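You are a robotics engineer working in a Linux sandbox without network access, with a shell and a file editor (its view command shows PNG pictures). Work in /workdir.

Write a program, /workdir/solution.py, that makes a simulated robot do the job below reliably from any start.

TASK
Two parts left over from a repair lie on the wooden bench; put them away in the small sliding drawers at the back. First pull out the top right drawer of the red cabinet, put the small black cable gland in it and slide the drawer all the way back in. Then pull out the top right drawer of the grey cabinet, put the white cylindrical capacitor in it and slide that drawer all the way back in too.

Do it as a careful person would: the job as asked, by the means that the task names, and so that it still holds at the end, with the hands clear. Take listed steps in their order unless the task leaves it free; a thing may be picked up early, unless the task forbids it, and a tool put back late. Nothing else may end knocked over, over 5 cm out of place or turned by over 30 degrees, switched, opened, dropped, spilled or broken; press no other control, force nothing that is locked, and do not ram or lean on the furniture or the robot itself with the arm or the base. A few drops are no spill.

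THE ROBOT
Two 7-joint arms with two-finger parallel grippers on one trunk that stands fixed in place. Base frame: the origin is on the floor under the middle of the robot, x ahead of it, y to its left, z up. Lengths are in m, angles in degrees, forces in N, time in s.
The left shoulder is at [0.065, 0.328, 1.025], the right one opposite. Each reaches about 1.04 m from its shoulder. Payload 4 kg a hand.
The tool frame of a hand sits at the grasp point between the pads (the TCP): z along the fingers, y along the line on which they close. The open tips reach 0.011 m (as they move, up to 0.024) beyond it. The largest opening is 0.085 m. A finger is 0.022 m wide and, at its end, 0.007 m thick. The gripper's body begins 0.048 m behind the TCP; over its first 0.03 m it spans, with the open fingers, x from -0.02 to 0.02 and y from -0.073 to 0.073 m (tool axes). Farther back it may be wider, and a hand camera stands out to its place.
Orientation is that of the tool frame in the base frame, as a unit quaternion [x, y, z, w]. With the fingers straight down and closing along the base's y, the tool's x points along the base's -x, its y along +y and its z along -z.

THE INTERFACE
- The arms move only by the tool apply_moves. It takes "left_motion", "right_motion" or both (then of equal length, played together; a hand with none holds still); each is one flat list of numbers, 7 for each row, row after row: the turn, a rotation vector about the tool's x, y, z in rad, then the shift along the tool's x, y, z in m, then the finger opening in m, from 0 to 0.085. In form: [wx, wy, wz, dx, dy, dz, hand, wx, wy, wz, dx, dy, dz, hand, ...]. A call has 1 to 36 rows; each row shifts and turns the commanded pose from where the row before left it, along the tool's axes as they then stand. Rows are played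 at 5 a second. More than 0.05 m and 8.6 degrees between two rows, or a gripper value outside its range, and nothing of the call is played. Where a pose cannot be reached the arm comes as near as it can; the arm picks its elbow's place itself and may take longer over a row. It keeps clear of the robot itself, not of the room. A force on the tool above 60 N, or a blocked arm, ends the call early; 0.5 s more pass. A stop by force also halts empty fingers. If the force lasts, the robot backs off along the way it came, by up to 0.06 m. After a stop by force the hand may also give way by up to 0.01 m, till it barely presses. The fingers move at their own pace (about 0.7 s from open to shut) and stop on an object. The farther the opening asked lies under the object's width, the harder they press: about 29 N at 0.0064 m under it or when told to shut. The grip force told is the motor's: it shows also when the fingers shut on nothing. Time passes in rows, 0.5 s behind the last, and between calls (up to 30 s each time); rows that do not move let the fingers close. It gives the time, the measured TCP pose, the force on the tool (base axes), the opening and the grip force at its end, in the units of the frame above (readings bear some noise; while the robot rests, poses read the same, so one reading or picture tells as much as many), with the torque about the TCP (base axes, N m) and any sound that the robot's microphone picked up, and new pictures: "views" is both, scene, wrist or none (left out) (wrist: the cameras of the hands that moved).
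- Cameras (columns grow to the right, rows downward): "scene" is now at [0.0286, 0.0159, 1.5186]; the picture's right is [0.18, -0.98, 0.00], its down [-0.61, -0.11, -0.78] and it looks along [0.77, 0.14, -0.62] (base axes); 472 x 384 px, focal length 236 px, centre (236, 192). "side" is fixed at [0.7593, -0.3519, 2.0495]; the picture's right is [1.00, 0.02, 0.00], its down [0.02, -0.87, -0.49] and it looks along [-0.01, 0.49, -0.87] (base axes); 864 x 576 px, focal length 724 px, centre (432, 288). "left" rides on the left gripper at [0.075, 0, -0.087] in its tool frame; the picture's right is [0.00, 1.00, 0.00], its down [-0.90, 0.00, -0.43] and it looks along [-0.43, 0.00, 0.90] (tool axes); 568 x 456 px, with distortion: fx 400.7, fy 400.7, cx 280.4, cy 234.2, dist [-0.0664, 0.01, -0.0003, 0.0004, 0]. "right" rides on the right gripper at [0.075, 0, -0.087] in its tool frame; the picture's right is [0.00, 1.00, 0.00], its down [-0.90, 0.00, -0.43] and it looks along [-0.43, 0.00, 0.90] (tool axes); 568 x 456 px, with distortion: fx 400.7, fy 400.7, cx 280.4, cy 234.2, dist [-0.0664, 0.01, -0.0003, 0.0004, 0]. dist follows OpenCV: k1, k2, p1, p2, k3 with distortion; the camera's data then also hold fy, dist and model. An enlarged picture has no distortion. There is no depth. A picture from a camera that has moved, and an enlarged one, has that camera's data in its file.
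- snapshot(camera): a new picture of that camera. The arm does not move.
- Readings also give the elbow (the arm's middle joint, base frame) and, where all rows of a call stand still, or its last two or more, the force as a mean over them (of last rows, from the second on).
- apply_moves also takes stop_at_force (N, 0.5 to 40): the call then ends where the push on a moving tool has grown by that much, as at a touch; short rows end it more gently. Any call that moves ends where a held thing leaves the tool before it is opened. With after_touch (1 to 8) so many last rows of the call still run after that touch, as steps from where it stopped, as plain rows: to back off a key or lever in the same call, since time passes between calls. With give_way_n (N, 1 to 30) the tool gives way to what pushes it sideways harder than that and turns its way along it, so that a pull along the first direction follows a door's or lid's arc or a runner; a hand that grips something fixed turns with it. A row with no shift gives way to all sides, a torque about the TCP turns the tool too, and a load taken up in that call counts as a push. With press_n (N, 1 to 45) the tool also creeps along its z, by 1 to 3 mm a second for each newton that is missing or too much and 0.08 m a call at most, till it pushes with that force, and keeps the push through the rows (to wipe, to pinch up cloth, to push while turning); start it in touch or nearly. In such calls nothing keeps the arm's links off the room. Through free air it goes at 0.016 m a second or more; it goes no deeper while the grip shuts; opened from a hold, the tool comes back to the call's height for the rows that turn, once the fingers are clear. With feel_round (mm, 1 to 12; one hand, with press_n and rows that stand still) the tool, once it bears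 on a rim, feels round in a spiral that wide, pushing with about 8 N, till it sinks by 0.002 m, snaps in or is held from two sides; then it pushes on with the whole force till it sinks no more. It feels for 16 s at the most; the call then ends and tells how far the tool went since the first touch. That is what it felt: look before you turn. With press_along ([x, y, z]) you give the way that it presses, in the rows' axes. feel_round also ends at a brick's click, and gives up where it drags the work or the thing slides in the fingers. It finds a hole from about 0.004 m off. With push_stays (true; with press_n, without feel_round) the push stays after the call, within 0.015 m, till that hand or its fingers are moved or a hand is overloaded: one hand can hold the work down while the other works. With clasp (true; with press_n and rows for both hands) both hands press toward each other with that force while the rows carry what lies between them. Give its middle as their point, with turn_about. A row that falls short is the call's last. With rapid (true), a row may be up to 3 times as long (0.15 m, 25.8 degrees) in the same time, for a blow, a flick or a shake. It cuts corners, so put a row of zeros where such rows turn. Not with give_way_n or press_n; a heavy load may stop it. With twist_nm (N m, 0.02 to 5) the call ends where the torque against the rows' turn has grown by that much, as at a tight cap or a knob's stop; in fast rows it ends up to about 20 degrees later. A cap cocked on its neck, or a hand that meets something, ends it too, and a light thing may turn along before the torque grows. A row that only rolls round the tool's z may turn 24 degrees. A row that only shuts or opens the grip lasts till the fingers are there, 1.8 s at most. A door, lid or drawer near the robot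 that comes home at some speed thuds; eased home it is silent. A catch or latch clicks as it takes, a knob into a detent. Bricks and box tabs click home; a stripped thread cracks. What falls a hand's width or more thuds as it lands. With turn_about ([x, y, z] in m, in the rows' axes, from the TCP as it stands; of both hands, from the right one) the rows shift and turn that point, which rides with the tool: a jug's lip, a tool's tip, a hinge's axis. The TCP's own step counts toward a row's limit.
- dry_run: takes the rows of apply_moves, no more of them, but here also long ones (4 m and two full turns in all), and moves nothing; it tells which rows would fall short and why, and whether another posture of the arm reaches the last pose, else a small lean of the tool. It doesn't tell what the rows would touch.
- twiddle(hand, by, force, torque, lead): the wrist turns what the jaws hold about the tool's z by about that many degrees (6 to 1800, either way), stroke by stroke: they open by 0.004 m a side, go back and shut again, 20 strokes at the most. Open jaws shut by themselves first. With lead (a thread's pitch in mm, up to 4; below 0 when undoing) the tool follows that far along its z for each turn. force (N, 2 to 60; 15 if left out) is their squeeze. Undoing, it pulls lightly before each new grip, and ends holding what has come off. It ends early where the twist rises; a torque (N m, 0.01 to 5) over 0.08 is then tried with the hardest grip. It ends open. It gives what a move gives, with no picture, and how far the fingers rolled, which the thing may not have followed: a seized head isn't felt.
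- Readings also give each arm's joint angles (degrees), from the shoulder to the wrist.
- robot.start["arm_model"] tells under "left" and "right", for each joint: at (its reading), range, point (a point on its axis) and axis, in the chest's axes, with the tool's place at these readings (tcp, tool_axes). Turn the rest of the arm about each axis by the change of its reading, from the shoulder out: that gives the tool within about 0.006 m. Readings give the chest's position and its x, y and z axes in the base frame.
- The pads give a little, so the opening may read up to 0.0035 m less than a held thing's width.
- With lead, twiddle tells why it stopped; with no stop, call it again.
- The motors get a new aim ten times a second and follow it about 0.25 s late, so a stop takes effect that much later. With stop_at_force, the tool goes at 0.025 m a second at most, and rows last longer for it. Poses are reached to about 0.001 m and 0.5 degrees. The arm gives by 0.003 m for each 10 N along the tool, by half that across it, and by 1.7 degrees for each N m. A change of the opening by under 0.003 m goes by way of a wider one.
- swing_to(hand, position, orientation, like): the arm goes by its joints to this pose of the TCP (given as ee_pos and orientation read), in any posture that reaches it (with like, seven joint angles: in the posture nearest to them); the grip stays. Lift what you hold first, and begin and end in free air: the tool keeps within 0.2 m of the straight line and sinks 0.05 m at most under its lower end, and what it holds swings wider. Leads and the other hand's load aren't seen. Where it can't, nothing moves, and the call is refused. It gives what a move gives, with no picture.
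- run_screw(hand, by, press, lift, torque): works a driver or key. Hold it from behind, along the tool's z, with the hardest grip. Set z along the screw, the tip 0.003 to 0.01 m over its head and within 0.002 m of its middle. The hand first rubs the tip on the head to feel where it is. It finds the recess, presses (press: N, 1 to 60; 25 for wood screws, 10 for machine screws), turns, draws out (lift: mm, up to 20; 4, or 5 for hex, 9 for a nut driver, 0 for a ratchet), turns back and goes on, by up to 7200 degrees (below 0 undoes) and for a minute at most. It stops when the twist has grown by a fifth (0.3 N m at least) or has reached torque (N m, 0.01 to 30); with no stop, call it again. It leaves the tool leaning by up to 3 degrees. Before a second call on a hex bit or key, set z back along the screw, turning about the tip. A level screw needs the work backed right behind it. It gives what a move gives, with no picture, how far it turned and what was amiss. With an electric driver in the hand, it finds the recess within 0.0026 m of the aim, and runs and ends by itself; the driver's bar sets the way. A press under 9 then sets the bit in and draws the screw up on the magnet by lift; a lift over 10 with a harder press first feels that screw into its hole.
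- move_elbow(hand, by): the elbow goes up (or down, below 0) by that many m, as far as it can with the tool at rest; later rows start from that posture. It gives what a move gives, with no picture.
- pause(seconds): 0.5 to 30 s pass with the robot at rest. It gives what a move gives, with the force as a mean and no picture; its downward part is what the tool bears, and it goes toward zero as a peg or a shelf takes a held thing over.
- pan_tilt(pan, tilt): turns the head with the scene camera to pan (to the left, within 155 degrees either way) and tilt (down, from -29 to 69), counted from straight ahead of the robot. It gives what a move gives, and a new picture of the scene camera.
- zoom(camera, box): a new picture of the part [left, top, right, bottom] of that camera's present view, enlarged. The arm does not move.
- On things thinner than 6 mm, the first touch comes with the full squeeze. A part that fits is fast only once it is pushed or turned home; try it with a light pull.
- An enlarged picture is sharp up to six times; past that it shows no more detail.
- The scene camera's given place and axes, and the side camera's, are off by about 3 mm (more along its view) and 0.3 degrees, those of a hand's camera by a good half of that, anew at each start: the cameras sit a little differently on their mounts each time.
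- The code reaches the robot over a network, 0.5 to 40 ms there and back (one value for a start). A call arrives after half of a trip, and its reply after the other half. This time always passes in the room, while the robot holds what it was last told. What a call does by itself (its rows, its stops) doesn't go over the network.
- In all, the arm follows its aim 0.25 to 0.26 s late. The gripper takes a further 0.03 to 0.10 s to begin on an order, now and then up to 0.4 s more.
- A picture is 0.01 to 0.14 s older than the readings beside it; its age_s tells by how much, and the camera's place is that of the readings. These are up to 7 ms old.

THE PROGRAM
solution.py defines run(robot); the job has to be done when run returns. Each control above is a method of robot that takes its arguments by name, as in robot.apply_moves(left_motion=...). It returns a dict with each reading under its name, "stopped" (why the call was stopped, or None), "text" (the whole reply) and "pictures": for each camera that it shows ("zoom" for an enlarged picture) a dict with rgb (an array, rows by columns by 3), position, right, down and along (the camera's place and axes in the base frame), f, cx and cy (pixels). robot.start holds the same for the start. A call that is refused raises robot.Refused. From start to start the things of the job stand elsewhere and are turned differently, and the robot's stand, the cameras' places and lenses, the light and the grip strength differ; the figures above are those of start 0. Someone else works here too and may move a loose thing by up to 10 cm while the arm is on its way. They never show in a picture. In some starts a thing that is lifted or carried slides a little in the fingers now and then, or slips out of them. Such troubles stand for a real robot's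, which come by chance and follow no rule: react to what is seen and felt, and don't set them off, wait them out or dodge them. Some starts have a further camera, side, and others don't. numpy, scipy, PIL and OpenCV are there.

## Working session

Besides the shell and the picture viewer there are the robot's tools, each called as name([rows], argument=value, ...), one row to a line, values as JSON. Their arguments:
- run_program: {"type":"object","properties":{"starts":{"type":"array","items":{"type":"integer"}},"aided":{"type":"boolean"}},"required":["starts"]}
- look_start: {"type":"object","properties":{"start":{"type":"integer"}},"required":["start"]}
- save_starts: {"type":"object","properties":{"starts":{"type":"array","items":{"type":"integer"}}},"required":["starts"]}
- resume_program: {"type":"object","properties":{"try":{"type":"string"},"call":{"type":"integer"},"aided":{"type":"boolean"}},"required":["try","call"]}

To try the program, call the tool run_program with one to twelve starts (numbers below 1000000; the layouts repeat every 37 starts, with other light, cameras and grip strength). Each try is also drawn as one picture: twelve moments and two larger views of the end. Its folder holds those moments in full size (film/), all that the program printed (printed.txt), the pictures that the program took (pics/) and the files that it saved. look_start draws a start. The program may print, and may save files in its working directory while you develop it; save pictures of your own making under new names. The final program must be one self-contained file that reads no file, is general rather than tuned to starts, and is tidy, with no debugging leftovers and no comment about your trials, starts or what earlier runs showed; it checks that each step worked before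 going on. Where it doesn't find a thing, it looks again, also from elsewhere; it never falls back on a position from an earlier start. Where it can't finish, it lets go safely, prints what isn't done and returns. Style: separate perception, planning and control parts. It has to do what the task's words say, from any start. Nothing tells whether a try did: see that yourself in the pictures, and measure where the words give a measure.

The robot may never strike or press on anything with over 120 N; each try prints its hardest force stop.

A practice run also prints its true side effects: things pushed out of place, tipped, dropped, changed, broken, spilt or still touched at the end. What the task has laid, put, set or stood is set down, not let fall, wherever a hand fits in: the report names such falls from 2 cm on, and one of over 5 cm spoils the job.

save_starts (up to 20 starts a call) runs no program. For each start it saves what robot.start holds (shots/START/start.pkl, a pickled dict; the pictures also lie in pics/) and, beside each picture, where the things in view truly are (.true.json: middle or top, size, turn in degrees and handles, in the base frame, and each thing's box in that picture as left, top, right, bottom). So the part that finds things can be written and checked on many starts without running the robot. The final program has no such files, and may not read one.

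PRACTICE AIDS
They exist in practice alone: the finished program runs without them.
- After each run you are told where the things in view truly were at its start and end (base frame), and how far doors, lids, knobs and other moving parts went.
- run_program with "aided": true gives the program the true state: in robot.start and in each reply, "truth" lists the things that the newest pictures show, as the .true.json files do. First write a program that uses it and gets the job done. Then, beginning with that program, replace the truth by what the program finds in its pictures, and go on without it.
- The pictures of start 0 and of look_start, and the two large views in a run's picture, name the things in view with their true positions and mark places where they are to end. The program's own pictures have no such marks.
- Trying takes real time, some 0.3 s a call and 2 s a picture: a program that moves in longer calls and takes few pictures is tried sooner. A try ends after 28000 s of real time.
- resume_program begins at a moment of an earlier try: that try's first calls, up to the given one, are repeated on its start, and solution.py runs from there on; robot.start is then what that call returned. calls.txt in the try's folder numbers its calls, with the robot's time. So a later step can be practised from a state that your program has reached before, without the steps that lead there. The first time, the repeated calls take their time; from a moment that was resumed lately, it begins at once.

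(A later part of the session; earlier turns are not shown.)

run_program(starts=[101,102,103,104,105,106,107,108,109,110,111,112])

```text
start 101: the program ran to its end; ended at 305 s after 139 calls; force stops 0; side effects: none; picture: runs/026_start101/film.png
truly, at the start (base frame, m): third top right small parts cabinet drawer middle [0.985, -0.205, 1.098], slid to 0.0 (shut 0.0, open 0.125); cable gland middle [0.534, 0.041, 0.867], turned -127.0 degrees; second top right small parts cabinet drawer middle [0.985, 0.225, 1.098], slid to 0.0 (shut 0.0, open 0.125); capacitor middle [0.662, -0.054, 0.881], turned -162.0 degrees; second top right small parts cabinet drawer inside top [0.987, 0.225, 1.081], turned -90.0 degrees; returned pump middle [0.54, -0.354, 0.99], turned -70.0 degrees; returned pump middle [0.508, -0.497, 0.99], turned -105.0 degrees; ear defenders middle [0.681, 0.4, 0.891], turned -90.0 degrees; safety goggles middle [0.75, -0.4, 0.887], turned -80.0 degrees; wire brush middle [0.52, 0.65, 0.87], turned -5.0 degrees
truly, at the end (base frame, m): third top right small parts cabinet drawer middle [0.985, -0.205, 1.098], slid to -0.0 (shut 0.0, open 0.125); cable gland middle [0.994, -0.208, 1.098], turned -144.0 degrees; third top right small parts cabinet drawer inside top [0.987, -0.205, 1.081], turned -90.0 degrees; second top right small parts cabinet drawer middle [0.985, 0.225, 1.098], slid to -0.0 (shut 0.0, open 0.125); capacitor middle [0.965, 0.236, 1.096], turned -94.0 degrees; second top right small parts cabinet drawer inside top [0.987, 0.225, 1.081], turned -90.0 degrees
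truly, parts that move: third top right small parts cabinet drawer slides from 0 (shut) to 125 (open) mm: 0 at the start, 0 to 124.8 on the way, -0 at the end; second top right small parts cabinet drawer slides from 0 (shut) to 125 (open) mm: 0 at the start, 0 to 124.8 on the way, -0 at the end; fourth top third small parts cabinet drawer slides from 0 (shut) to 125 (open) mm: 0 at the start, 0 to 0 on the way, 0 at the end; fourth top second small parts cabinet drawer slides from 0 (shut) to 125 (open) mm: 0 at the start, 0 to 0 on the way, 0 at the end; fourth top right small parts cabinet drawer slides from 0 (shut) to 125 (open) mm: 0 at the start, 0 to 0 on the way, 0 at the end; fourth top left small parts cabinet drawer slides from 0 (shut) to 125 (open) mm: 0 at the start, 0 to 0 on the way, 0 at the end; fourth second third small parts cabinet drawer slides from 0 (shut) to 125 (open) mm: 0 at the start, 0 to 0 on the way, 0 at the end; fourth second second small parts cabinet drawer slides from 0 (shut) to 125 (open) mm: 0 at the start, 0 to 0 on the way, 0 at the end
Both parts are put away, and both drawers are shut.

start 102: the program ran to its end; ended at 314 s after 146 calls; force stops 0; side effects: none; picture: runs/026_start102/film.png
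truly, at the start (base frame, m): third top right small parts cabinet drawer middle [0.785, -0.205, 1.098], slid to 0.0 (shut 0.0, open 0.125); cable gland middle [0.337, 0.063, 0.867], turned 102.0 degrees; third top right small parts cabinet drawer inside top [0.787, -0.205, 1.081], turned -90.0 degrees; second top right small parts cabinet drawer middle [0.785, 0.225, 1.098], slid to 0.0 (shut 0.0, open 0.125); capacitor middle [0.288, -0.112, 0.881], turned -88.0 degrees; returned pump middle [0.343, -0.354, 0.99], turned -77.0 degrees; returned pump middle [0.308, -0.497, 0.99], turned -105.0 degrees; ear defenders middle [0.51, 0.4, 0.891], turned -90.0 degrees; safety goggles middle [0.55, -0.4, 0.887], turned -80.0 degrees; wire brush middle [0.32, 0.65, 0.87], turned -5.0 degrees; oil can middle [0.5, -0.62, 0.943], turned -90.0 degrees; fourth top left small parts cabinet drawer middle [0.785, -0.344, 1.098], slid to 0.0 (shut 0.0, open 0.125); second top third small parts cabinet drawer middle [0.785, 0.322, 1.098], slid to 0.0 (shut 0.0, open 0.125); second top second small parts cabinet drawer middle [0.785, 0.419, 1.098], slid to 0.0 (shut 0.0, open 0.125); fourth second left small parts cabinet drawer middle [0.785, -0.344, 1.025], slid to 0.0 (shut 0.0, open 0.125); second second third small parts cabinet drawer middle [0.785, 0.322, 1.025], slid to 0.0 (shut 0.0, open 0.125)
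truly, at the end (base frame, m): third top right small parts cabinet drawer middle [0.785, -0.205, 1.098], slid to -0.0 (shut 0.0, open 0.125); cable gland middle [0.784, -0.206, 1.098], turned 102.0 degrees; third top right small parts cabinet drawer inside top [0.787, -0.205, 1.081], turned -90.0 degrees; second top right small parts cabinet drawer middle [0.785, 0.225, 1.098], slid to -0.0 (shut 0.0, open 0.125); capacitor middle [0.772, 0.216, 1.095], turned 2.0 degrees; second top right small parts cabinet drawer inside top [0.787, 0.225, 1.081], turned -90.0 degrees
truly, parts that move: third top right small parts cabinet drawer slides from 0 (shut) to 125 (open) mm: 0 at the start, 0 to 124.8 on the way, -0 at the end; second top right small parts cabinet drawer slides from 0 (shut) to 125 (open) mm: 0 at the start, 0 to 124.8 on the way, -0 at the end; fourth top left small parts cabinet drawer slides from 0 (shut) to 125 (open) mm: 0 at the start, 0 to 0 on the way, 0 at the end; second top third small parts cabinet drawer slides from 0 (shut) to 125 (open) mm: 0 at the start, 0 to 0 on the way, 0 at the end; second top second small parts cabinet drawer slides from 0 (shut) to 125 (open) mm: 0 at the start, 0 to 0 on the way, 0 at the end; fourth second left small parts cabinet drawer slides from 0 (shut) to 125 (open) mm: 0 at the start, 0 to 0 on the way, 0 at the end; second second third small parts cabinet drawer slides from 0 (shut) to 125 (open) mm: 0 at the start, 0 to 0 on the way, 0 at the end; fourth top second small parts cabinet drawer slides from 0 (shut) to 125 (open) mm: 0 at the start, 0 to 0 on the way, 0 at the end
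Both parts are put away, and both drawers are shut.

start 103: the program ran to its end; ended at 323 s after 141 calls; force stops 0; side effects: none; picture: runs/026_start103/film.png
truly, at the start (base frame, m): third top right small parts cabinet drawer middle [0.785, -0.205, 1.098], slid to 0.0 (shut 0.0, open 0.125); cable gland middle [0.352, 0.061, 0.867], turned 108.0 degrees; second top right small parts cabinet drawer middle [0.785, 0.225, 1.098], slid to 0.0 (shut 0.0, open 0.125); capacitor middle [0.276, -0.139, 0.881], turned -3.0 degrees; second top right small parts cabinet drawer inside top [0.787, 0.225, 1.081], turned -90.0 degrees; returned pump middle [0.342, -0.354, 0.99], turned -78.0 degrees; returned pump middle [0.308, -0.497, 0.99], turned -105.0 degrees; safety goggles middle [0.55, -0.4, 0.887], turned -80.0 degrees; ear defenders middle [0.58, 0.437, 0.891], turned -90.0 degrees; wire brush middle [0.32, 0.65, 0.87], turned -5.0 degrees; oil can middle [0.5, -0.62, 0.943], turned -90.0 degrees; fourth top left small parts cabinet drawer middle [0.785, -0.344, 1.098], slid to 0.0 (shut 0.0, open 0.125); second top third small parts cabinet drawer middle [0.785, 0.322, 1.098], slid to 0.0 (shut 0.0, open 0.125); second top second small parts cabinet drawer middle [0.785, 0.419, 1.098], slid to 0.0 (shut 0.0, open 0.125); fourth second left small parts cabinet drawer middle [0.785, -0.344, 1.025], slid to 0.0 (shut 0.0, open 0.125); second second third small parts cabinet drawer middle [0.785, 0.322, 1.025], slid to 0.0 (shut 0.0, open 0.125)
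truly, at the end (base frame, m): third top right small parts cabinet drawer middle [0.785, -0.205, 1.098], slid to -0.0 (shut 0.0, open 0.125); cable gland middle [0.787, -0.207, 1.098], turned 82.0 degrees; second top right small parts cabinet drawer middle [0.785, 0.225, 1.098], slid to -0.0 (shut 0.0, open 0.125); capacitor middle [0.775, 0.222, 1.096], turned -88.0 degrees; second top right small parts cabinet drawer inside top [0.787, 0.225, 1.081], turned -90.0 degrees
truly, parts that move: third top right small parts cabinet drawer slides from 0 (shut) to 125 (open) mm: 0 at the start, 0 to 124.8 on the way, -0 at the end; second top right small parts cabinet drawer slides from 0 (shut) to 125 (open) mm: 0 at the start, 0 to 124.8 on the way, -0 at the end; fourth top left small parts cabinet drawer slides from 0 (shut) to 125 (open) mm: 0 at the start, 0 to 0 on the way, 0 at the end; second top third small parts cabinet drawer slides from 0 (shut) to 125 (open) mm: 0 at the start, 0 to 0 on the way, 0 at the end; second top second small parts cabinet drawer slides from 0 (shut) to 125 (open) mm: 0 at the start, 0 to 0 on the way, 0 at the end; fourth second left small parts cabinet drawer slides from 0 (shut) to 125 (open) mm: 0 at the start, 0 to 0 on the way, 0 at the end; second second third small parts cabinet drawer slides from 0 (shut) to 125 (open) mm: 0 at the start, 0 to 0 on the way, 0 at the end; fourth top second small parts cabinet drawer slides from 0 (shut) to 125 (open) mm: 0 at the start, 0 to 0 on the way, 0 at the end
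Both parts are put away, and both drawers are shut.

start 104: the program ran to its end; ended at 550 s after 236 calls; force stops 0; side effects: none; picture: runs/026_start104/film.png
truly, at the start (base frame, m): third top right small parts cabinet drawer middle [0.835, -0.155, 1.098], slid to 0.0 (shut 0.0, open 0.125); cable gland middle [0.279, 0.115, 0.867], turned 150.0 degrees; second top right small parts cabinet drawer middle [0.835, 0.275, 1.098], slid to 0.0 (shut 0.0, open 0.125); capacitor middle [0.464, 0.016, 0.881], turned 52.0 degrees; second top right small parts cabinet drawer inside top [0.837, 0.275, 1.081], turned -90.0 degrees; returned pump middle [0.388, -0.305, 0.99], turned -70.0 degrees; returned pump middle [0.358, -0.447, 0.99], turned -105.0 degrees; safety goggles middle [0.6, -0.35, 0.887], turned -80.0 degrees; ear defenders middle [0.659, 0.45, 0.891], turned -90.0 degrees; oil can middle [0.55, -0.57, 0.943], turned -90.0 degrees; wire brush middle [0.37, 0.7, 0.87], turned -5.0 degrees
truly, at the end (base frame, m): third top right small parts cabinet drawer middle [0.835, -0.155, 1.098], slid to -0.0 (shut 0.0, open 0.125); cable gland middle [0.836, -0.154, 1.098], turned 62.0 degrees; third top right small parts cabinet drawer inside top [0.837, -0.155, 1.081], turned -90.0 degrees; second top right small parts cabinet drawer middle [0.835, 0.275, 1.098], slid to -0.0 (shut 0.0, open 0.125); capacitor middle [0.818, 0.282, 1.096], turned -93.0 degrees; second top right small parts cabinet drawer inside top [0.837, 0.275, 1.081], turned -90.0 degrees
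truly, parts that move: third top right small parts cabinet drawer slides from 0 (shut) to 125 (open) mm: 0 at the start, 0 to 124.8 on the way, -0 at the end; second top right small parts cabinet drawer slides from 0 (shut) to 125 (open) mm: 0 at the start, 0 to 124.8 on the way, -0 at the end; second top second small parts cabinet drawer slides from 0 (shut) to 125 (open) mm: 0 at the start, 0 to 0 on the way, 0 at the end; second top third small parts cabinet drawer slides from 0 (shut) to 125 (open) mm: 0 at the start, 0 to 0 on the way, 0 at the end; fourth top third small parts cabinet drawer slides from 0 (shut) to 125 (open) mm: 0 at the start, 0 to 0 on the way, 0 at the end; fourth top second small parts cabinet drawer slides from 0 (shut) to 125 (open) mm: 0 at the start, 0 to 0 on the way, 0 at the end; fourth top right small parts cabinet drawer slides from 0 (shut) to 125 (open) mm: 0 at the start, 0 to 0 on the way, 0 at the end; fourth top left small parts cabinet drawer slides from 0 (shut) to 125 (open) mm: 0 at the start, 0 to 0 on the way, 0 at the end
Trying again: the fingers missed the cable gland.
Trying again: the capacitor slipped out of the fingers.
Both parts are put away, and both drawers are shut.

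start 105: the program ran to its end; ended at 495 s after 199 calls; force stops 0; side effects: none; picture: runs/026_start105/film.png
truly, at the start (base frame, m): third top right small parts cabinet drawer middle [0.785, -0.205, 1.098], slid to 0.0 (shut 0.0, open 0.125); cable gland middle [0.358, 0.061, 0.867], turned 126.0 degrees; third top right small parts cabinet drawer inside top [0.787, -0.205, 1.081], turned -90.0 degrees; second top right small parts cabinet drawer middle [0.785, 0.225, 1.098], slid to 0.0 (shut 0.0, open 0.125); capacitor middle [0.448, -0.126, 0.881], turned -148.0 degrees; second top right small parts cabinet drawer inside top [0.787, 0.225, 1.081], turned -90.0 degrees; returned pump middle [0.343, -0.353, 0.99], turned -78.0 degrees; returned pump middle [0.308, -0.497, 0.99], turned -105.0 degrees; safety goggles middle [0.55, -0.4, 0.887], turned -80.0 degrees; ear defenders middle [0.58, 0.361, 0.891], turned -90.0 degrees; wire brush middle [0.32, 0.65, 0.87], turned -5.0 degrees; oil can middle [0.5, -0.62, 0.943], turned -90.0 degrees; second top third small parts cabinet drawer middle [0.785, 0.322, 1.098], slid to 0.0 (shut 0.0, open 0.125); fourth top left small parts cabinet drawer middle [0.785, -0.344, 1.098], slid to 0.0 (shut 0.0, open 0.125); second top second small parts cabinet drawer middle [0.785, 0.419, 1.098], slid to 0.0 (shut 0.0, open 0.125); second second third small parts cabinet drawer middle [0.785, 0.322, 1.025], slid to 0.0 (shut 0.0, open 0.125)
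truly, at the end (base frame, m): third top right small parts cabinet drawer middle [0.785, -0.205, 1.098], slid to -0.0 (shut 0.0, open 0.125); cable gland middle [0.787, -0.204, 1.098], turned 95.0 degrees; third top right small parts cabinet drawer inside top [0.787, -0.205, 1.081], turned -90.0 degrees; second top right small parts cabinet drawer middle [0.785, 0.225, 1.098], slid to -0.0 (shut 0.0, open 0.125); capacitor middle [0.78, 0.224, 1.096], turned 90.0 degrees; second top right small parts cabinet drawer inside top [0.787, 0.225, 1.081], turned -90.0 degrees
truly, parts that move: third top right small parts cabinet drawer slides from 0 (shut) to 125 (open) mm: 0 at the start, 0 to 124.8 on the way, -0 at the end; second top right small parts cabinet drawer slides from 0 (shut) to 125 (open) mm: 0 at the start, 0 to 124.8 on the way, -0 at the end; second top third small parts cabinet drawer slides from 0 (shut) to 125 (open) mm: 0 at the start, 0 to 0 on the way, 0 at the end; fourth top left small parts cabinet drawer slides from 0 (shut) to 125 (open) mm: 0 at the start, 0 to 0 on the way, 0 at the end; second top second small parts cabinet drawer slides from 0 (shut) to 125 (open) mm: 0 at the start, 0 to 0 on the way, 0 at the end; second second third small parts cabinet drawer slides from 0 (shut) to 125 (open) mm: 0 at the start, 0 to 0 on the way, 0 at the end; fourth second left small parts cabinet drawer slides from 0 (shut) to 125 (open) mm: 0 at the start, 0 to 0 on the way, 0 at the end; fourth top second small parts cabinet drawer slides from 0 (shut) to 125 (open) mm: 0 at the start, 0 to 0 on the way, 0 at the end
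Trying again: the capacitor slipped out of the fingers.
Both parts are put away, and both drawers are shut.

start 106: the program ran to its end; ended at 316 s after 141 calls; force stops 0; side effects: none; picture: runs/026_start106/film.png
truly, at the start (base frame, m): third top right small parts cabinet drawer middle [0.885, -0.205, 1.098], slid to 0.0 (shut 0.0, open 0.125); cable gland middle [0.611, 0.031, 0.867], turned 67.0 degrees; third top right small parts cabinet drawer inside top [0.887, -0.205, 1.081], turned -90.0 degrees; second top right small parts cabinet drawer middle [0.885, 0.225, 1.098], slid to 0.0 (shut 0.0, open 0.125); capacitor middle [0.335, -0.146, 0.881], turned -124.0 degrees; returned pump middle [0.44, -0.354, 0.99], turned -70.0 degrees; returned pump middle [0.408, -0.497, 0.99], turned -105.0 degrees; safety goggles middle [0.65, -0.4, 0.887], turned -80.0 degrees; ear defenders middle [0.68, 0.47, 0.891], turned -90.0 degrees; wire brush middle [0.42, 0.65, 0.87], turned -5.0 degrees; oil can middle [0.6, -0.62, 0.943], turned -90.0 degrees
truly, at the end (base frame, m): third top right small parts cabinet drawer middle [0.885, -0.205, 1.098], slid to -0.0 (shut 0.0, open 0.125); cable gland middle [0.88, -0.206, 1.098], turned 52.0 degrees; third top right small parts cabinet drawer inside top [0.887, -0.205, 1.081], turned -90.0 degrees; second top right small parts cabinet drawer middle [0.885, 0.225, 1.098], slid to -0.0 (shut 0.0, open 0.125); capacitor middle [0.88, 0.219, 1.096], turned 91.0 degrees; second top right small parts cabinet drawer inside top [0.887, 0.225, 1.081], turned -90.0 degrees
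truly, parts that move: third top right small parts cabinet drawer slides from 0 (shut) to 125 (open) mm: 0 at the start, 0 to 124.8 on the way, -0 at the end; second top right small parts cabinet drawer slides from 0 (shut) to 125 (open) mm: 0 at the start, 0 to 124.8 on the way, -0 at the end; second top second small parts cabinet drawer slides from 0 (shut) to 125 (open) mm: 0 at the start, 0 to 0 on the way, 0 at the end; second top left small parts cabinet drawer slides from 0 (shut) to 125 (open) mm: 0 at the start, 0 to 0 on the way, 0 at the end; second top third small parts cabinet drawer slides from 0 (shut) to 125 (open) mm: 0 at the start, 0 to 0 on the way, 0 at the end; second second second small parts cabinet drawer slides from 0 (shut) to 125 (open) mm: 0 at the start, 0 to 0 on the way, 0 at the end; second second left small parts cabinet drawer slides from 0 (shut) to 125 (open) mm: 0 at the start, 0 to 0 on the way, 0 at the end; second second third small parts cabinet drawer slides from 0 (shut) to 125 (open) mm: 0 at the start, 0 to 0 on the way, 0 at the end
Both parts are put away, and both drawers are shut.

start 107: the program ran to its end; ended at 1553 s after 567 calls; force stops 0; side effects: none; picture: runs/026_start107/film.png
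truly, at the start (base frame, m): third top right small parts cabinet drawer middle [0.835, -0.155, 1.098], slid to 0.0 (shut 0.0, open 0.125); cable gland middle [0.308, 0.186, 0.867], turned 97.0 degrees; second top right small parts cabinet drawer middle [0.835, 0.275, 1.098], slid to 0.0 (shut 0.0, open 0.125); capacitor middle [0.502, -0.037, 0.881], turned -39.0 degrees; second top right small parts cabinet drawer inside top [0.837, 0.275, 1.081], turned -90.0 degrees; returned pump middle [0.39, -0.304, 0.99], turned -69.0 degrees; returned pump middle [0.358, -0.447, 0.99], turned -105.0 degrees; ear defenders middle [0.537, 0.45, 0.891], turned -90.0 degrees; safety goggles middle [0.6, -0.35, 0.887], turned -80.0 degrees; oil can middle [0.55, -0.57, 0.943], turned -90.0 degrees; wire brush middle [0.37, 0.7, 0.87], turned -5.0 degrees
truly, at the end (base frame, m): third top right small parts cabinet drawer middle [0.835, -0.155, 1.098], slid to -0.0 (shut 0.0, open 0.125); cable gland middle [0.54, -0.434, 0.859], turned -143.0 degrees; third top right small parts cabinet drawer inside top [0.837, -0.155, 1.081], turned -90.0 degrees; second top right small parts cabinet drawer middle [0.835, 0.275, 1.098], slid to -0.0 (shut 0.0, open 0.125); capacitor middle [0.819, 0.265, 1.096], turned 94.0 degrees
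truly, parts that move: third top right small parts cabinet drawer slides from 0 (shut) to 125 (open) mm: 0 at the start, 0 to 124.8 on the way, -0 at the end; second top right small parts cabinet drawer slides from 0 (shut) to 125 (open) mm: 0 at the start, 0 to 124.8 on the way, -0 at the end; second top second small parts cabinet drawer slides from 0 (shut) to 125 (open) mm: 0 at the start, 0 to 0 on the way, 0 at the end; second top third small parts cabinet drawer slides from 0 (shut) to 125 (open) mm: 0 at the start, 0 to 0 on the way, 0 at the end; fourth top third small parts cabinet drawer slides from 0 (shut) to 125 (open) mm: 0 at the start, 0 to 0 on the way, 0 at the end; fourth top second small parts cabinet drawer slides from 0 (shut) to 125 (open) mm: 0 at the start, 0 to 0 on the way, 0 at the end; fourth top right small parts cabinet drawer slides from 0 (shut) to 125 (open) mm: 0 at the start, 0 to 0 on the way, 0 at the end; fourth top left small parts cabinet drawer slides from 0 (shut) to 125 (open) mm: 0 at the start, 0 to 0 on the way, 0 at the end
Trying again: the cable gland slipped out of the fingers.
Trying again: the cable gland slipped out of the fingers.
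Trying again: no hand can get at the cable gland.
Trying again: no hand can get at the cable gland.
Trying again: no hand can get at the cable gland.
Trying again: no hand can get at the cable gland.
Trying again: no hand can get at the cable gland.
Trying again: no hand can get at the cable gland.
Trying again: no hand can get at the cable gland.
Trying again: no hand can get at the cable gland.
Trying again: no hand can get at the cable gland.
Trying again: the capacitor slipped out of the fingers.
Not done: putting the cable gland away in the red cabinet: no hand can get at the cable gland.

start 108: the program ran to its end; ended at 320 s after 143 calls; force stops 0; side effects: none; picture: runs/026_start108/film.png
truly, at the start (base frame, m): third top right small parts cabinet drawer middle [0.935, -0.255, 1.098], slid to 0.0 (shut 0.0, open 0.125); cable gland middle [0.442, 0.0, 0.867], turned -166.0 degrees; second top right small parts cabinet drawer middle [0.935, 0.175, 1.098], slid to 0.0 (shut 0.0, open 0.125); capacitor middle [0.625, -0.097, 0.881], turned 97.0 degrees; second top right small parts cabinet drawer inside top [0.937, 0.175, 1.081], turned -90.0 degrees; returned pump middle [0.49, -0.404, 0.99], turned -70.0 degrees; returned pump middle [0.458, -0.547, 0.99], turned -105.0 degrees; ear defenders middle [0.651, 0.35, 0.891], turned -90.0 degrees; wire brush middle [0.47, 0.6, 0.87], turned -5.0 degrees; safety goggles middle [0.7, -0.45, 0.887], turned -80.0 degrees
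truly, at the end (base frame, m): third top right small parts cabinet drawer middle [0.935, -0.255, 1.098], slid to -0.0 (shut 0.0, open 0.125); cable gland middle [0.941, -0.255, 1.098], turned 169.0 degrees; third top right small parts cabinet drawer inside top [0.937, -0.255, 1.081], turned -90.0 degrees; second top right small parts cabinet drawer middle [0.935, 0.175, 1.098], slid to -0.0 (shut 0.0, open 0.125); capacitor middle [0.915, 0.171, 1.096], turned -90.0 degrees; second top right small parts cabinet drawer inside top [0.937, 0.175, 1.081], turned -90.0 degrees
truly, parts that move: third top right small parts cabinet drawer slides from 0 (shut) to 125 (open) mm: 0 at the start, 0 to 124.8 on the way, -0 at the end; second top right small parts cabinet drawer slides from 0 (shut) to 125 (open) mm: 0 at the start, 0 to 124.8 on the way, -0 at the end; fourth top right small parts cabinet drawer slides from 0 (shut) to 125 (open) mm: 0 at the start, 0 to 0 on the way, 0 at the end; fourth top second small parts cabinet drawer slides from 0 (shut) to 125 (open) mm: 0 at the start, 0 to 0 on the way, 0 at the end; fourth top left small parts cabinet drawer slides from 0 (shut) to 125 (open) mm: 0 at the start, 0 to 0 on the way, 0 at the end; fourth top third small parts cabinet drawer slides from 0 (shut) to 125 (open) mm: 0 at the start, 0 to 0 on the way, 0 at the end; fourth second second small parts cabinet drawer slides from 0 (shut) to 125 (open) mm: 0 at the start, 0 to 0 on the way, 0 at the end; fourth second left small parts cabinet drawer slides from 0 (shut) to 125 (open) mm: 0 at the start, 0 to 0 on the way, 0 at the end
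Both parts are put away, and both drawers are shut.

start 109: the program ran to its end; ended at 419 s after 177 calls; force stops 0; side effects: none; picture: runs/026_start109/film.png
truly, at the start (base frame, m): third top right small parts cabinet drawer middle [0.985, -0.205, 1.098], slid to 0.0 (shut 0.0, open 0.125); cable gland middle [0.607, 0.096, 0.867], turned 129.0 degrees; third top right small parts cabinet drawer inside top [0.987, -0.205, 1.081], turned -90.0 degrees; second top right small parts cabinet drawer middle [0.985, 0.225, 1.098], slid to 0.0 (shut 0.0, open 0.125); capacitor middle [0.415, -0.06, 0.881], turned 92.0 degrees; second top right small parts cabinet drawer inside top [0.987, 0.225, 1.081], turned -90.0 degrees; returned pump middle [0.54, -0.354, 0.99], turned -70.0 degrees; returned pump middle [0.508, -0.497, 0.99], turned -105.0 degrees; safety goggles middle [0.75, -0.4, 0.887], turned -80.0 degrees; wire brush middle [0.52, 0.65, 0.87], turned -5.0 degrees; ear defenders middle [0.78, 0.366, 0.891], turned -90.0 degrees
truly, at the end (base frame, m): third top right small parts cabinet drawer middle [0.985, -0.205, 1.098], slid to -0.0 (shut 0.0, open 0.125); cable gland middle [0.944, -0.203, 1.09], turned -4.0 degrees; third top right small parts cabinet drawer inside top [0.987, -0.205, 1.081], turned -90.0 degrees; second top right small parts cabinet drawer middle [0.985, 0.225, 1.098], slid to -0.0 (shut 0.0, open 0.125); capacitor middle [0.963, 0.226, 1.096], turned 88.0 degrees; second top right small parts cabinet drawer inside top [0.987, 0.225, 1.081], turned -90.0 degrees
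truly, parts that move: third top right small parts cabinet drawer slides from 0 (shut) to 125 (open) mm: 0 at the start, 0 to 124.8 on the way, -0 at the end; second top right small parts cabinet drawer slides from 0 (shut) to 125 (open) mm: 0 at the start, 0 to 124.8 on the way, -0 at the end; fourth top second small parts cabinet drawer slides from 0 (shut) to 125 (open) mm: 0 at the start, 0 to 0 on the way, 0 at the end; fourth top third small parts cabinet drawer slides from 0 (shut) to 125 (open) mm: 0 at the start, 0 to 0 on the way, 0 at the end; fourth top left small parts cabinet drawer slides from 0 (shut) to 125 (open) mm: 0 at the start, 0 to 0 on the way, 0 at the end; fourth second second small parts cabinet drawer slides from 0 (shut) to 125 (open) mm: 0 at the start, 0 to 0 on the way, 0 at the end; fourth top right small parts cabinet drawer slides from 0 (shut) to 125 (open) mm: 0 at the start, 0 to 0 on the way, 0 at the end; fourth second third small parts cabinet drawer slides from 0 (shut) to 125 (open) mm: 0 at the start, 0 to 0 on the way, 0 at the end
Trying again: the cable gland slipped out of the fingers.
Both parts are put away, and both drawers are shut.

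start 110: the program ran to its end; ended at 301 s after 136 calls; force stops 0; side effects: none; picture: runs/026_start110/film.png
truly, at the start (base frame, m): third top right small parts cabinet drawer middle [0.985, -0.205, 1.098], slid to 0.0 (shut 0.0, open 0.125); cable gland middle [0.572, 0.15, 0.867], turned 109.0 degrees; second top right small parts cabinet drawer middle [0.985, 0.225, 1.098], slid to 0.0 (shut 0.0, open 0.125); capacitor middle [0.576, -0.033, 0.881], turned -91.0 degrees; returned pump middle [0.54, -0.354, 0.99], turned -70.0 degrees; returned pump middle [0.508, -0.497, 0.99], turned -105.0 degrees; safety goggles middle [0.75, -0.4, 0.887], turned -80.0 degrees; wire brush middle [0.52, 0.65, 0.87], turned -5.0 degrees; ear defenders middle [0.78, 0.365, 0.891], turned -90.0 degrees
truly, at the end (base frame, m): third top right small parts cabinet drawer middle [0.985, -0.205, 1.098], slid to -0.0 (shut 0.0, open 0.125); cable gland middle [0.988, -0.206, 1.098], turned 87.0 degrees; second top right small parts cabinet drawer middle [0.985, 0.225, 1.098], slid to -0.0 (shut 0.0, open 0.125); capacitor middle [0.969, 0.231, 1.096], turned -96.0 degrees; second top right small parts cabinet drawer inside top [0.987, 0.225, 1.081], turned -90.0 degrees
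truly, parts that move: third top right small parts cabinet drawer slides from 0 (shut) to 125 (open) mm: 0 at the start, 0 to 124.8 on the way, -0 at the end; second top right small parts cabinet drawer slides from 0 (shut) to 125 (open) mm: 0 at the start, 0 to 124.8 on the way, -0 at the end; fourth top second small parts cabinet drawer slides from 0 (shut) to 125 (open) mm: 0 at the start, 0 to 0 on the way, 0 at the end; fourth top left small parts cabinet drawer slides from 0 (shut) to 125 (open) mm: 0 at the start, 0 to 0 on the way, 0 at the end; fourth top third small parts cabinet drawer slides from 0 (shut) to 125 (open) mm: 0 at the start, 0 to 0 on the way, 0 at the end; fourth second second small parts cabinet drawer slides from 0 (shut) to 125 (open) mm: 0 at the start, 0 to 0 on the way, 0 at the end; fourth second left small parts cabinet drawer slides from 0 (shut) to 125 (open) mm: 0 at the start, 0 to 0 on the way, 0 at the end; fourth top right small parts cabinet drawer slides from 0 (shut) to 125 (open) mm: 0 at the start, 0 to 0 on the way, 0 at the end
Both parts are put away, and both drawers are shut.

start 111: the program ran to its end; ended at 296 s after 134 calls; force stops 0; side effects: none; picture: runs/026_start111/film.png
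truly, at the start (base frame, m): third top right small parts cabinet drawer middle [1.035, -0.155, 1.098], slid to 0.0 (shut 0.0, open 0.125); cable gland middle [0.623, 0.221, 0.867], turned -157.0 degrees; second top right small parts cabinet drawer middle [1.035, 0.275, 1.098], slid to 0.0 (shut 0.0, open 0.125); capacitor middle [0.561, -0.02, 0.881], turned 109.0 degrees; second top right small parts cabinet drawer inside top [1.037, 0.275, 1.081], turned -90.0 degrees; returned pump middle [0.558, -0.447, 0.99], turned -105.0 degrees; returned pump middle [0.59, -0.304, 0.99], turned -70.0 degrees
truly, at the end (base frame, m): third top right small parts cabinet drawer middle [1.035, -0.155, 1.098], slid to -0.0 (shut 0.0, open 0.125); cable gland middle [1.081, -0.146, 1.09], turned 14.0 degrees; second top right small parts cabinet drawer middle [1.035, 0.275, 1.098], slid to -0.0 (shut 0.0, open 0.125); capacitor middle [1.019, 0.275, 1.096], turned 92.0 degrees; second top right small parts cabinet drawer inside top [1.037, 0.275, 1.081], turned -90.0 degrees
truly, parts that move: third top right small parts cabinet drawer slides from 0 (shut) to 125 (open) mm: 0 at the start, 0 to 124.8 on the way, -0 at the end; second top right small parts cabinet drawer slides from 0 (shut) to 125 (open) mm: 0 at the start, 0 to 124.8 on the way, -0 at the end; fourth top third small parts cabinet drawer slides from 0 (shut) to 125 (open) mm: 0 at the start, 0 to 0 on the way, 0 at the end; fourth top second small parts cabinet drawer slides from 0 (shut) to 125 (open) mm: 0 at the start, 0 to 0 on the way, 0 at the end; fourth top right small parts cabinet drawer slides from 0 (shut) to 125 (open) mm: 0 at the start, 0 to 0 on the way, 0 at the end; fourth top left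 small parts cabinet drawer slides from 0 (shut) to 125 (open) mm: 0 at the start, 0 to 0 on the way, 0 at the end; fourth second third small parts cabinet drawer slides from 0 (shut) to 125 (open) mm: 0 at the start, 0 to 0 on the way, 0 at the end; fourth second second small parts cabinet drawer slides from 0 (shut) to 125 (open) mm: 0 at the start, 0 to 0 on the way, 0 at the end
Both parts are put away, and both drawers are shut.

start 112: the program ran to its end; ended at 323 s after 141 calls; force stops 0; side effects: none; picture: runs/026_start112/film.png
truly, at the start (base frame, m): third top right small parts cabinet drawer middle [0.785, -0.205, 1.098], slid to 0.0 (shut 0.0, open 0.125); cable gland middle [0.495, 0.015, 0.867], turned -95.0 degrees; third top right small parts cabinet drawer inside top [0.787, -0.205, 1.081], turned -90.0 degrees; second top right small parts cabinet drawer middle [0.785, 0.225, 1.098], slid to 0.0 (shut 0.0, open 0.125); capacitor middle [0.217, -0.088, 0.881], turned 173.0 degrees; second top right small parts cabinet drawer inside top [0.787, 0.225, 1.081], turned -90.0 degrees; returned pump middle [0.343, -0.354, 0.99], turned -77.0 degrees; returned pump middle [0.308, -0.497, 0.99], turned -105.0 degrees; ear defenders middle [0.55, 0.4, 0.891], turned -90.0 degrees; safety goggles middle [0.55, -0.4, 0.887], turned -80.0 degrees; wire brush middle [0.32, 0.65, 0.87], turned -5.0 degrees; oil can middle [0.5, -0.62, 0.943], turned -90.0 degrees; fourth top left small parts cabinet drawer middle [0.785, -0.344, 1.098], slid to 0.0 (shut 0.0, open 0.125); second top third small parts cabinet drawer middle [0.785, 0.322, 1.098], slid to 0.0 (shut 0.0, open 0.125); second top second small parts cabinet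 drawer middle [0.785, 0.419, 1.098], slid to 0.0 (shut 0.0, open 0.125); fourth second left small parts cabinet drawer middle [0.785, -0.344, 1.025], slid to 0.0 (shut 0.0, open 0.125)
truly, at the end (base frame, m): third top right small parts cabinet drawer middle [0.785, -0.205, 1.098], slid to -0.0 (shut 0.0, open 0.125); cable gland middle [0.781, -0.207, 1.098], turned -77.0 degrees; third top right small parts cabinet drawer inside top [0.787, -0.205, 1.081], turned -90.0 degrees; second top right small parts cabinet drawer middle [0.785, 0.225, 1.098], slid to -0.0 (shut 0.0, open 0.125); capacitor middle [0.77, 0.226, 1.096], turned 90.0 degrees; second top right small parts cabinet drawer inside top [0.787, 0.225, 1.081], turned -90.0 degrees
truly, parts that move: third top right small parts cabinet drawer slides from 0 (shut) to 125 (open) mm: 0 at the start, 0 to 124.8 on the way, -0 at the end; second top right small parts cabinet drawer slides from 0 (shut) to 125 (open) mm: 0 at the start, 0 to 124.8 on the way, -0 at the end; fourth top left small parts cabinet drawer slides from 0 (shut) to 125 (open) mm: 0 at the start, 0 to 0 on the way, 0 at the end; second top third small parts cabinet drawer slides from 0 (shut) to 125 (open) mm: 0 at the start, 0 to 0 on the way, 0 at the end; second top second small parts cabinet drawer slides from 0 (shut) to 125 (open) mm: 0 at the start, 0 to 0 on the way, 0 at the end; fourth second left small parts cabinet drawer slides from 0 (shut) to 125 (open) mm: 0 at the start, 0 to 0 on the way, 0 at the end; fourth top second small parts cabinet drawer slides from 0 (shut) to 125 (open) mm: 0 at the start, 0 to 0 on the way, 0 at the end; second top left small parts cabinet drawer slides from 0 (shut) to 125 (open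) mm: 0 at the start, 0 to 0 on the way, 0 at the end
Both parts are put away, and both drawers are shut.
```

View /workdir/runs/026_start107/film.png

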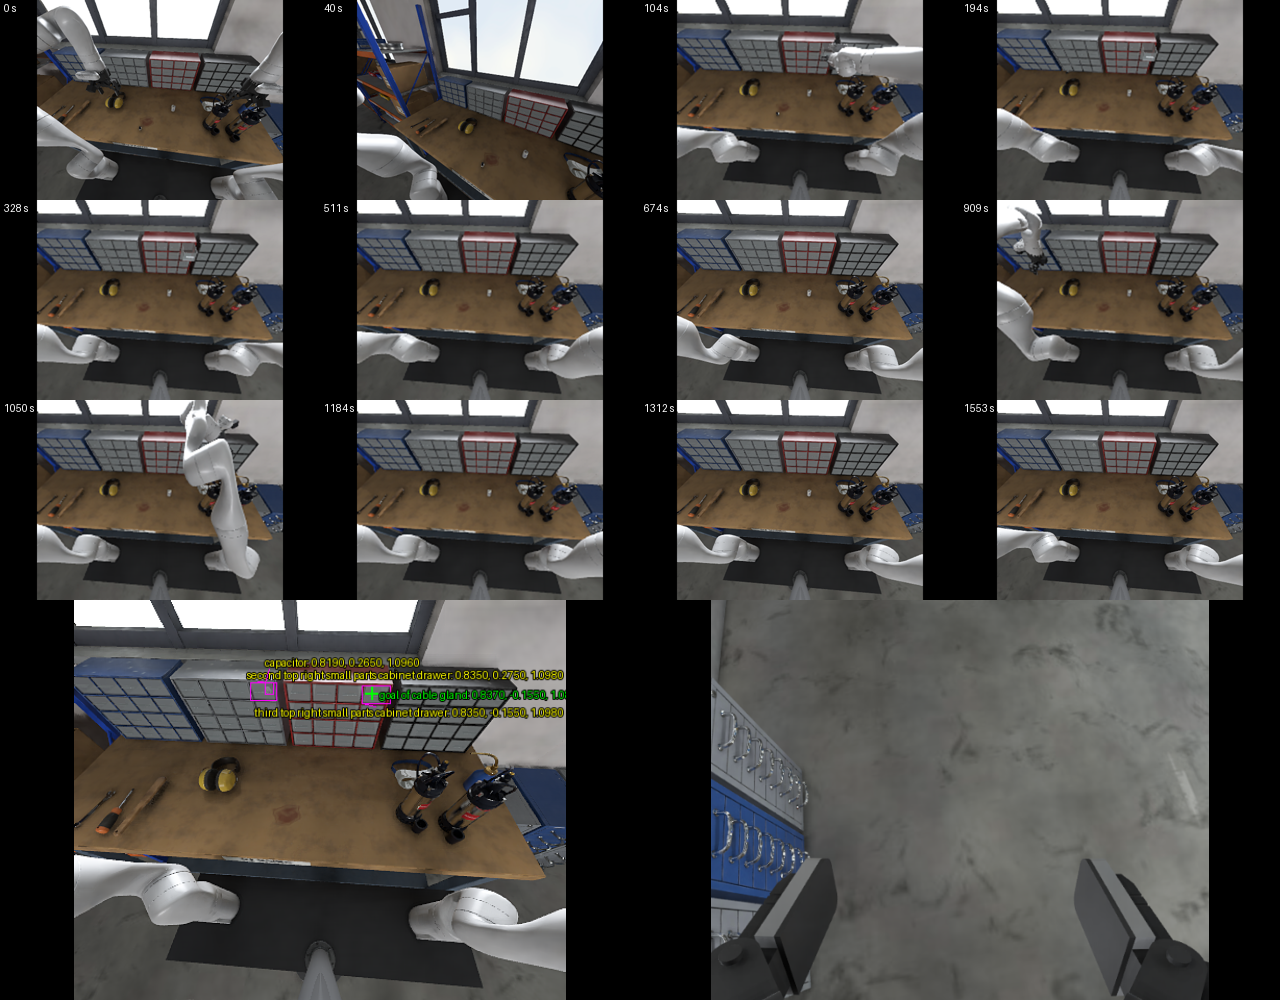

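```bash
cd /workdir; sed -n 40,135p runs/026_start107/calls.txt | tr '\n' ';'; echo; ls runs/026_start107/pics | grep png | grep -v zoom | tr '\n' ' '; mkdir -p data/keep; cp -r runs/026_start107 data/keep/; du -sh runs data; df -h . | tail -1; ls runs | tr '\n' ' '
```

```text
40 97.1 s apply_moves;41 98.8 s apply_moves;42 104.0 s apply_moves;43 106.0 s apply_moves;44 108.3 s apply_moves;45 109.8 s apply_moves;46 111.6 s apply_moves;47 111.6 s snapshot;48 112.6 s pan_tilt;49 124.0 s swing_to;50 125.4 s swing_to;51 126.9 s apply_moves;52 126.9 s snapshot;53 133.3 s apply_moves;54 134.5 s apply_moves;55 137.6 s apply_moves;56 139.7 s apply_moves;57 142.0 s apply_moves;58 144.1 s swing_to;59 145.8 s apply_moves;60 147.7 s swing_to;61 149.4 s swing_to;62 151.5 s apply_moves;63 151.5 s snapshot;64 154.1 s swing_to;65 156.6 s swing_to;66 159.0 s swing_to;67 160.0 s pan_tilt;68 160.0 s zoom;69 160.2 s zoom;70 160.3 s zoom;71 160.5 s zoom;72 160.7 s zoom;73 160.8 s zoom;74 160.9 s zoom;75 161.1 s zoom;76 193.5 s swing_to;77 195.1 s swing_to;78 196.7 s swing_to;79 199.2 s swing_to;80 201.5 s swing_to;81 203.1 s apply_moves;82 204.0 s apply_moves;83 204.0 s snapshot;84 205.9 s apply_moves;85 205.9 s snapshot;86 227.7 s swing_to;87 230.5 s swing_to;88 232.2 s apply_moves;89 232.2 s snapshot;90 242.0 s apply_moves;91 243.1 s apply_moves;92 246.2 s apply_moves;93 248.4 s apply_moves;94 250.7 s apply_moves;95 256.3 s swing_to;96 259.2 s swing_to;97 262.2 s swing_to;98 264.7 s swing_to;99 266.4 s apply_moves;100 269.0 s swing_to;101 271.4 s swing_to;102 273.5 s swing_to;103 275.6 s swing_to;104 278.1 s swing_to;105 280.6 s swing_to;106 283.0 s swing_to;107 284.5 s apply_moves;108 284.5 s snapshot;109 287.5 s swing_to;110 289.8 s swing_to;111 291.9 s swing_to;112 292.9 s pan_tilt;113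 292.9 s zoom;114 293.4 s zoom;115 293.7 s zoom;116 294.1 s zoom;117 294.4 s zoom;118 294.7 s zoom;119 295.0 s zoom;120 295.3 s zoom;121 327.9 s swing_to;122 331.4 s swing_to;123 334.2 s swing_to;124 336.6 s swing_to;125 339.1 s swing_to;126 340.9 s apply_moves;127 341.8 s apply_moves;128 341.8 s snapshot;129 343.4 s apply_moves;130 343.4 s snapshot;131 360.1 s swing_to;132 362.1 s swing_to;133 364.2 s swing_to;134 366.5 s swing_to;135 368.7 s swing_to;
000_left.png 000_right.png 000_scene.png 000_side.png 016_scene.png 019_scene.png 021_scene.png 023_scene.png 039_right.png 058_right.png 059_scene.png 064_right.png 078_right.png 082_scene.png 101_left.png 103_left.png 108_left.png 130_right.png 135_scene.png 152_right.png 154_right.png 176_scene.png 194_left.png 196_left.png 203_scene.png 220_right.png 222_right.png 233_left.png 235_left.png 239_left.png 242_left.png 249_left.png 251_left.png 257_left.png 259_left.png 274_right.png 276_right.png 283_scene.png 299_right.png 301_right.png 307_scene.png 323_right.png 325_right.png 331_scene.png 347_right.png 349_right.png 361_left.png 363_left.png 371_scene.png 386_right.png 388_right.png 395_scene.png 410_right.png 412_right.png 418_scene.png 433_right.png 435_right.png 441_scene.png 456_right.png 458_right.png 464_scene.png 479_right.png 481_right.png 486_scene.png 501_right.png 503_right.png 508_scene.png 521_left.png 536_left.png 537_scene.png 543_left.png 555_left.png 559_scene.png 576_left.png 578_left.png 581_left.png 597_left.png 2.1G	runs
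1.2G	data
/dev/vda        252G  5.9G   76G   8% /
003_start0 004_start0 005_start0 006_start0 007_start17 007_start18 007_start22 007_start4 007_start8 008_start0 008_start1 008_start14 008_start15 008_start17 008_start18 008_start20 008_start22 008_start26 008_start4 008_start6 008_start8 009_start0 010_start17 010_start22 010_start3 010_start4 011_start1 011_start17 011_start3 011_start4 011_start5 011_start6 011_start7 011_start9 012_start4 013_start10 013_start11 013_start12 013_start13 013_start14 013_start4 014_start11 014_start15 014_start16 014_start18 014_start19 014_start8 015_start15 015_start18 015_start19 015_start20 015_start21 015_start23 015_start24 015_start8 016_start25 016_start26 016_start37 016_start38 016_start40 016_start41 016_start42 016_start43 016_start44 016_start46 016_start47 016_start49 017_start27 017_start28 017_start29 017_start30 017_start31 017_start32 017_start33 017_start34 017_start35 017_start36 019_start31 019_start34 019_start36 020_start31 021_start50 021_start64 021_start65 021_start70 022_start64 022_start65 022_start70 022_start72 024_start77 024_start78 024_start79 024_start80 024_start81 024_start82 024_start83 024_start84 024_start85 024_start86 024_start87 024_start88 025_start100 025_start89 025_start90 025_start91 025_start92 025_start93 025_start94 025_start95 025_start96 025_start97 025_start98 025_start99 026_start101 026_start102 026_start103 026_start104 026_start105 026_start106 026_start107 026_start108 026_start109 026_start110 026_start111 026_start112 
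```

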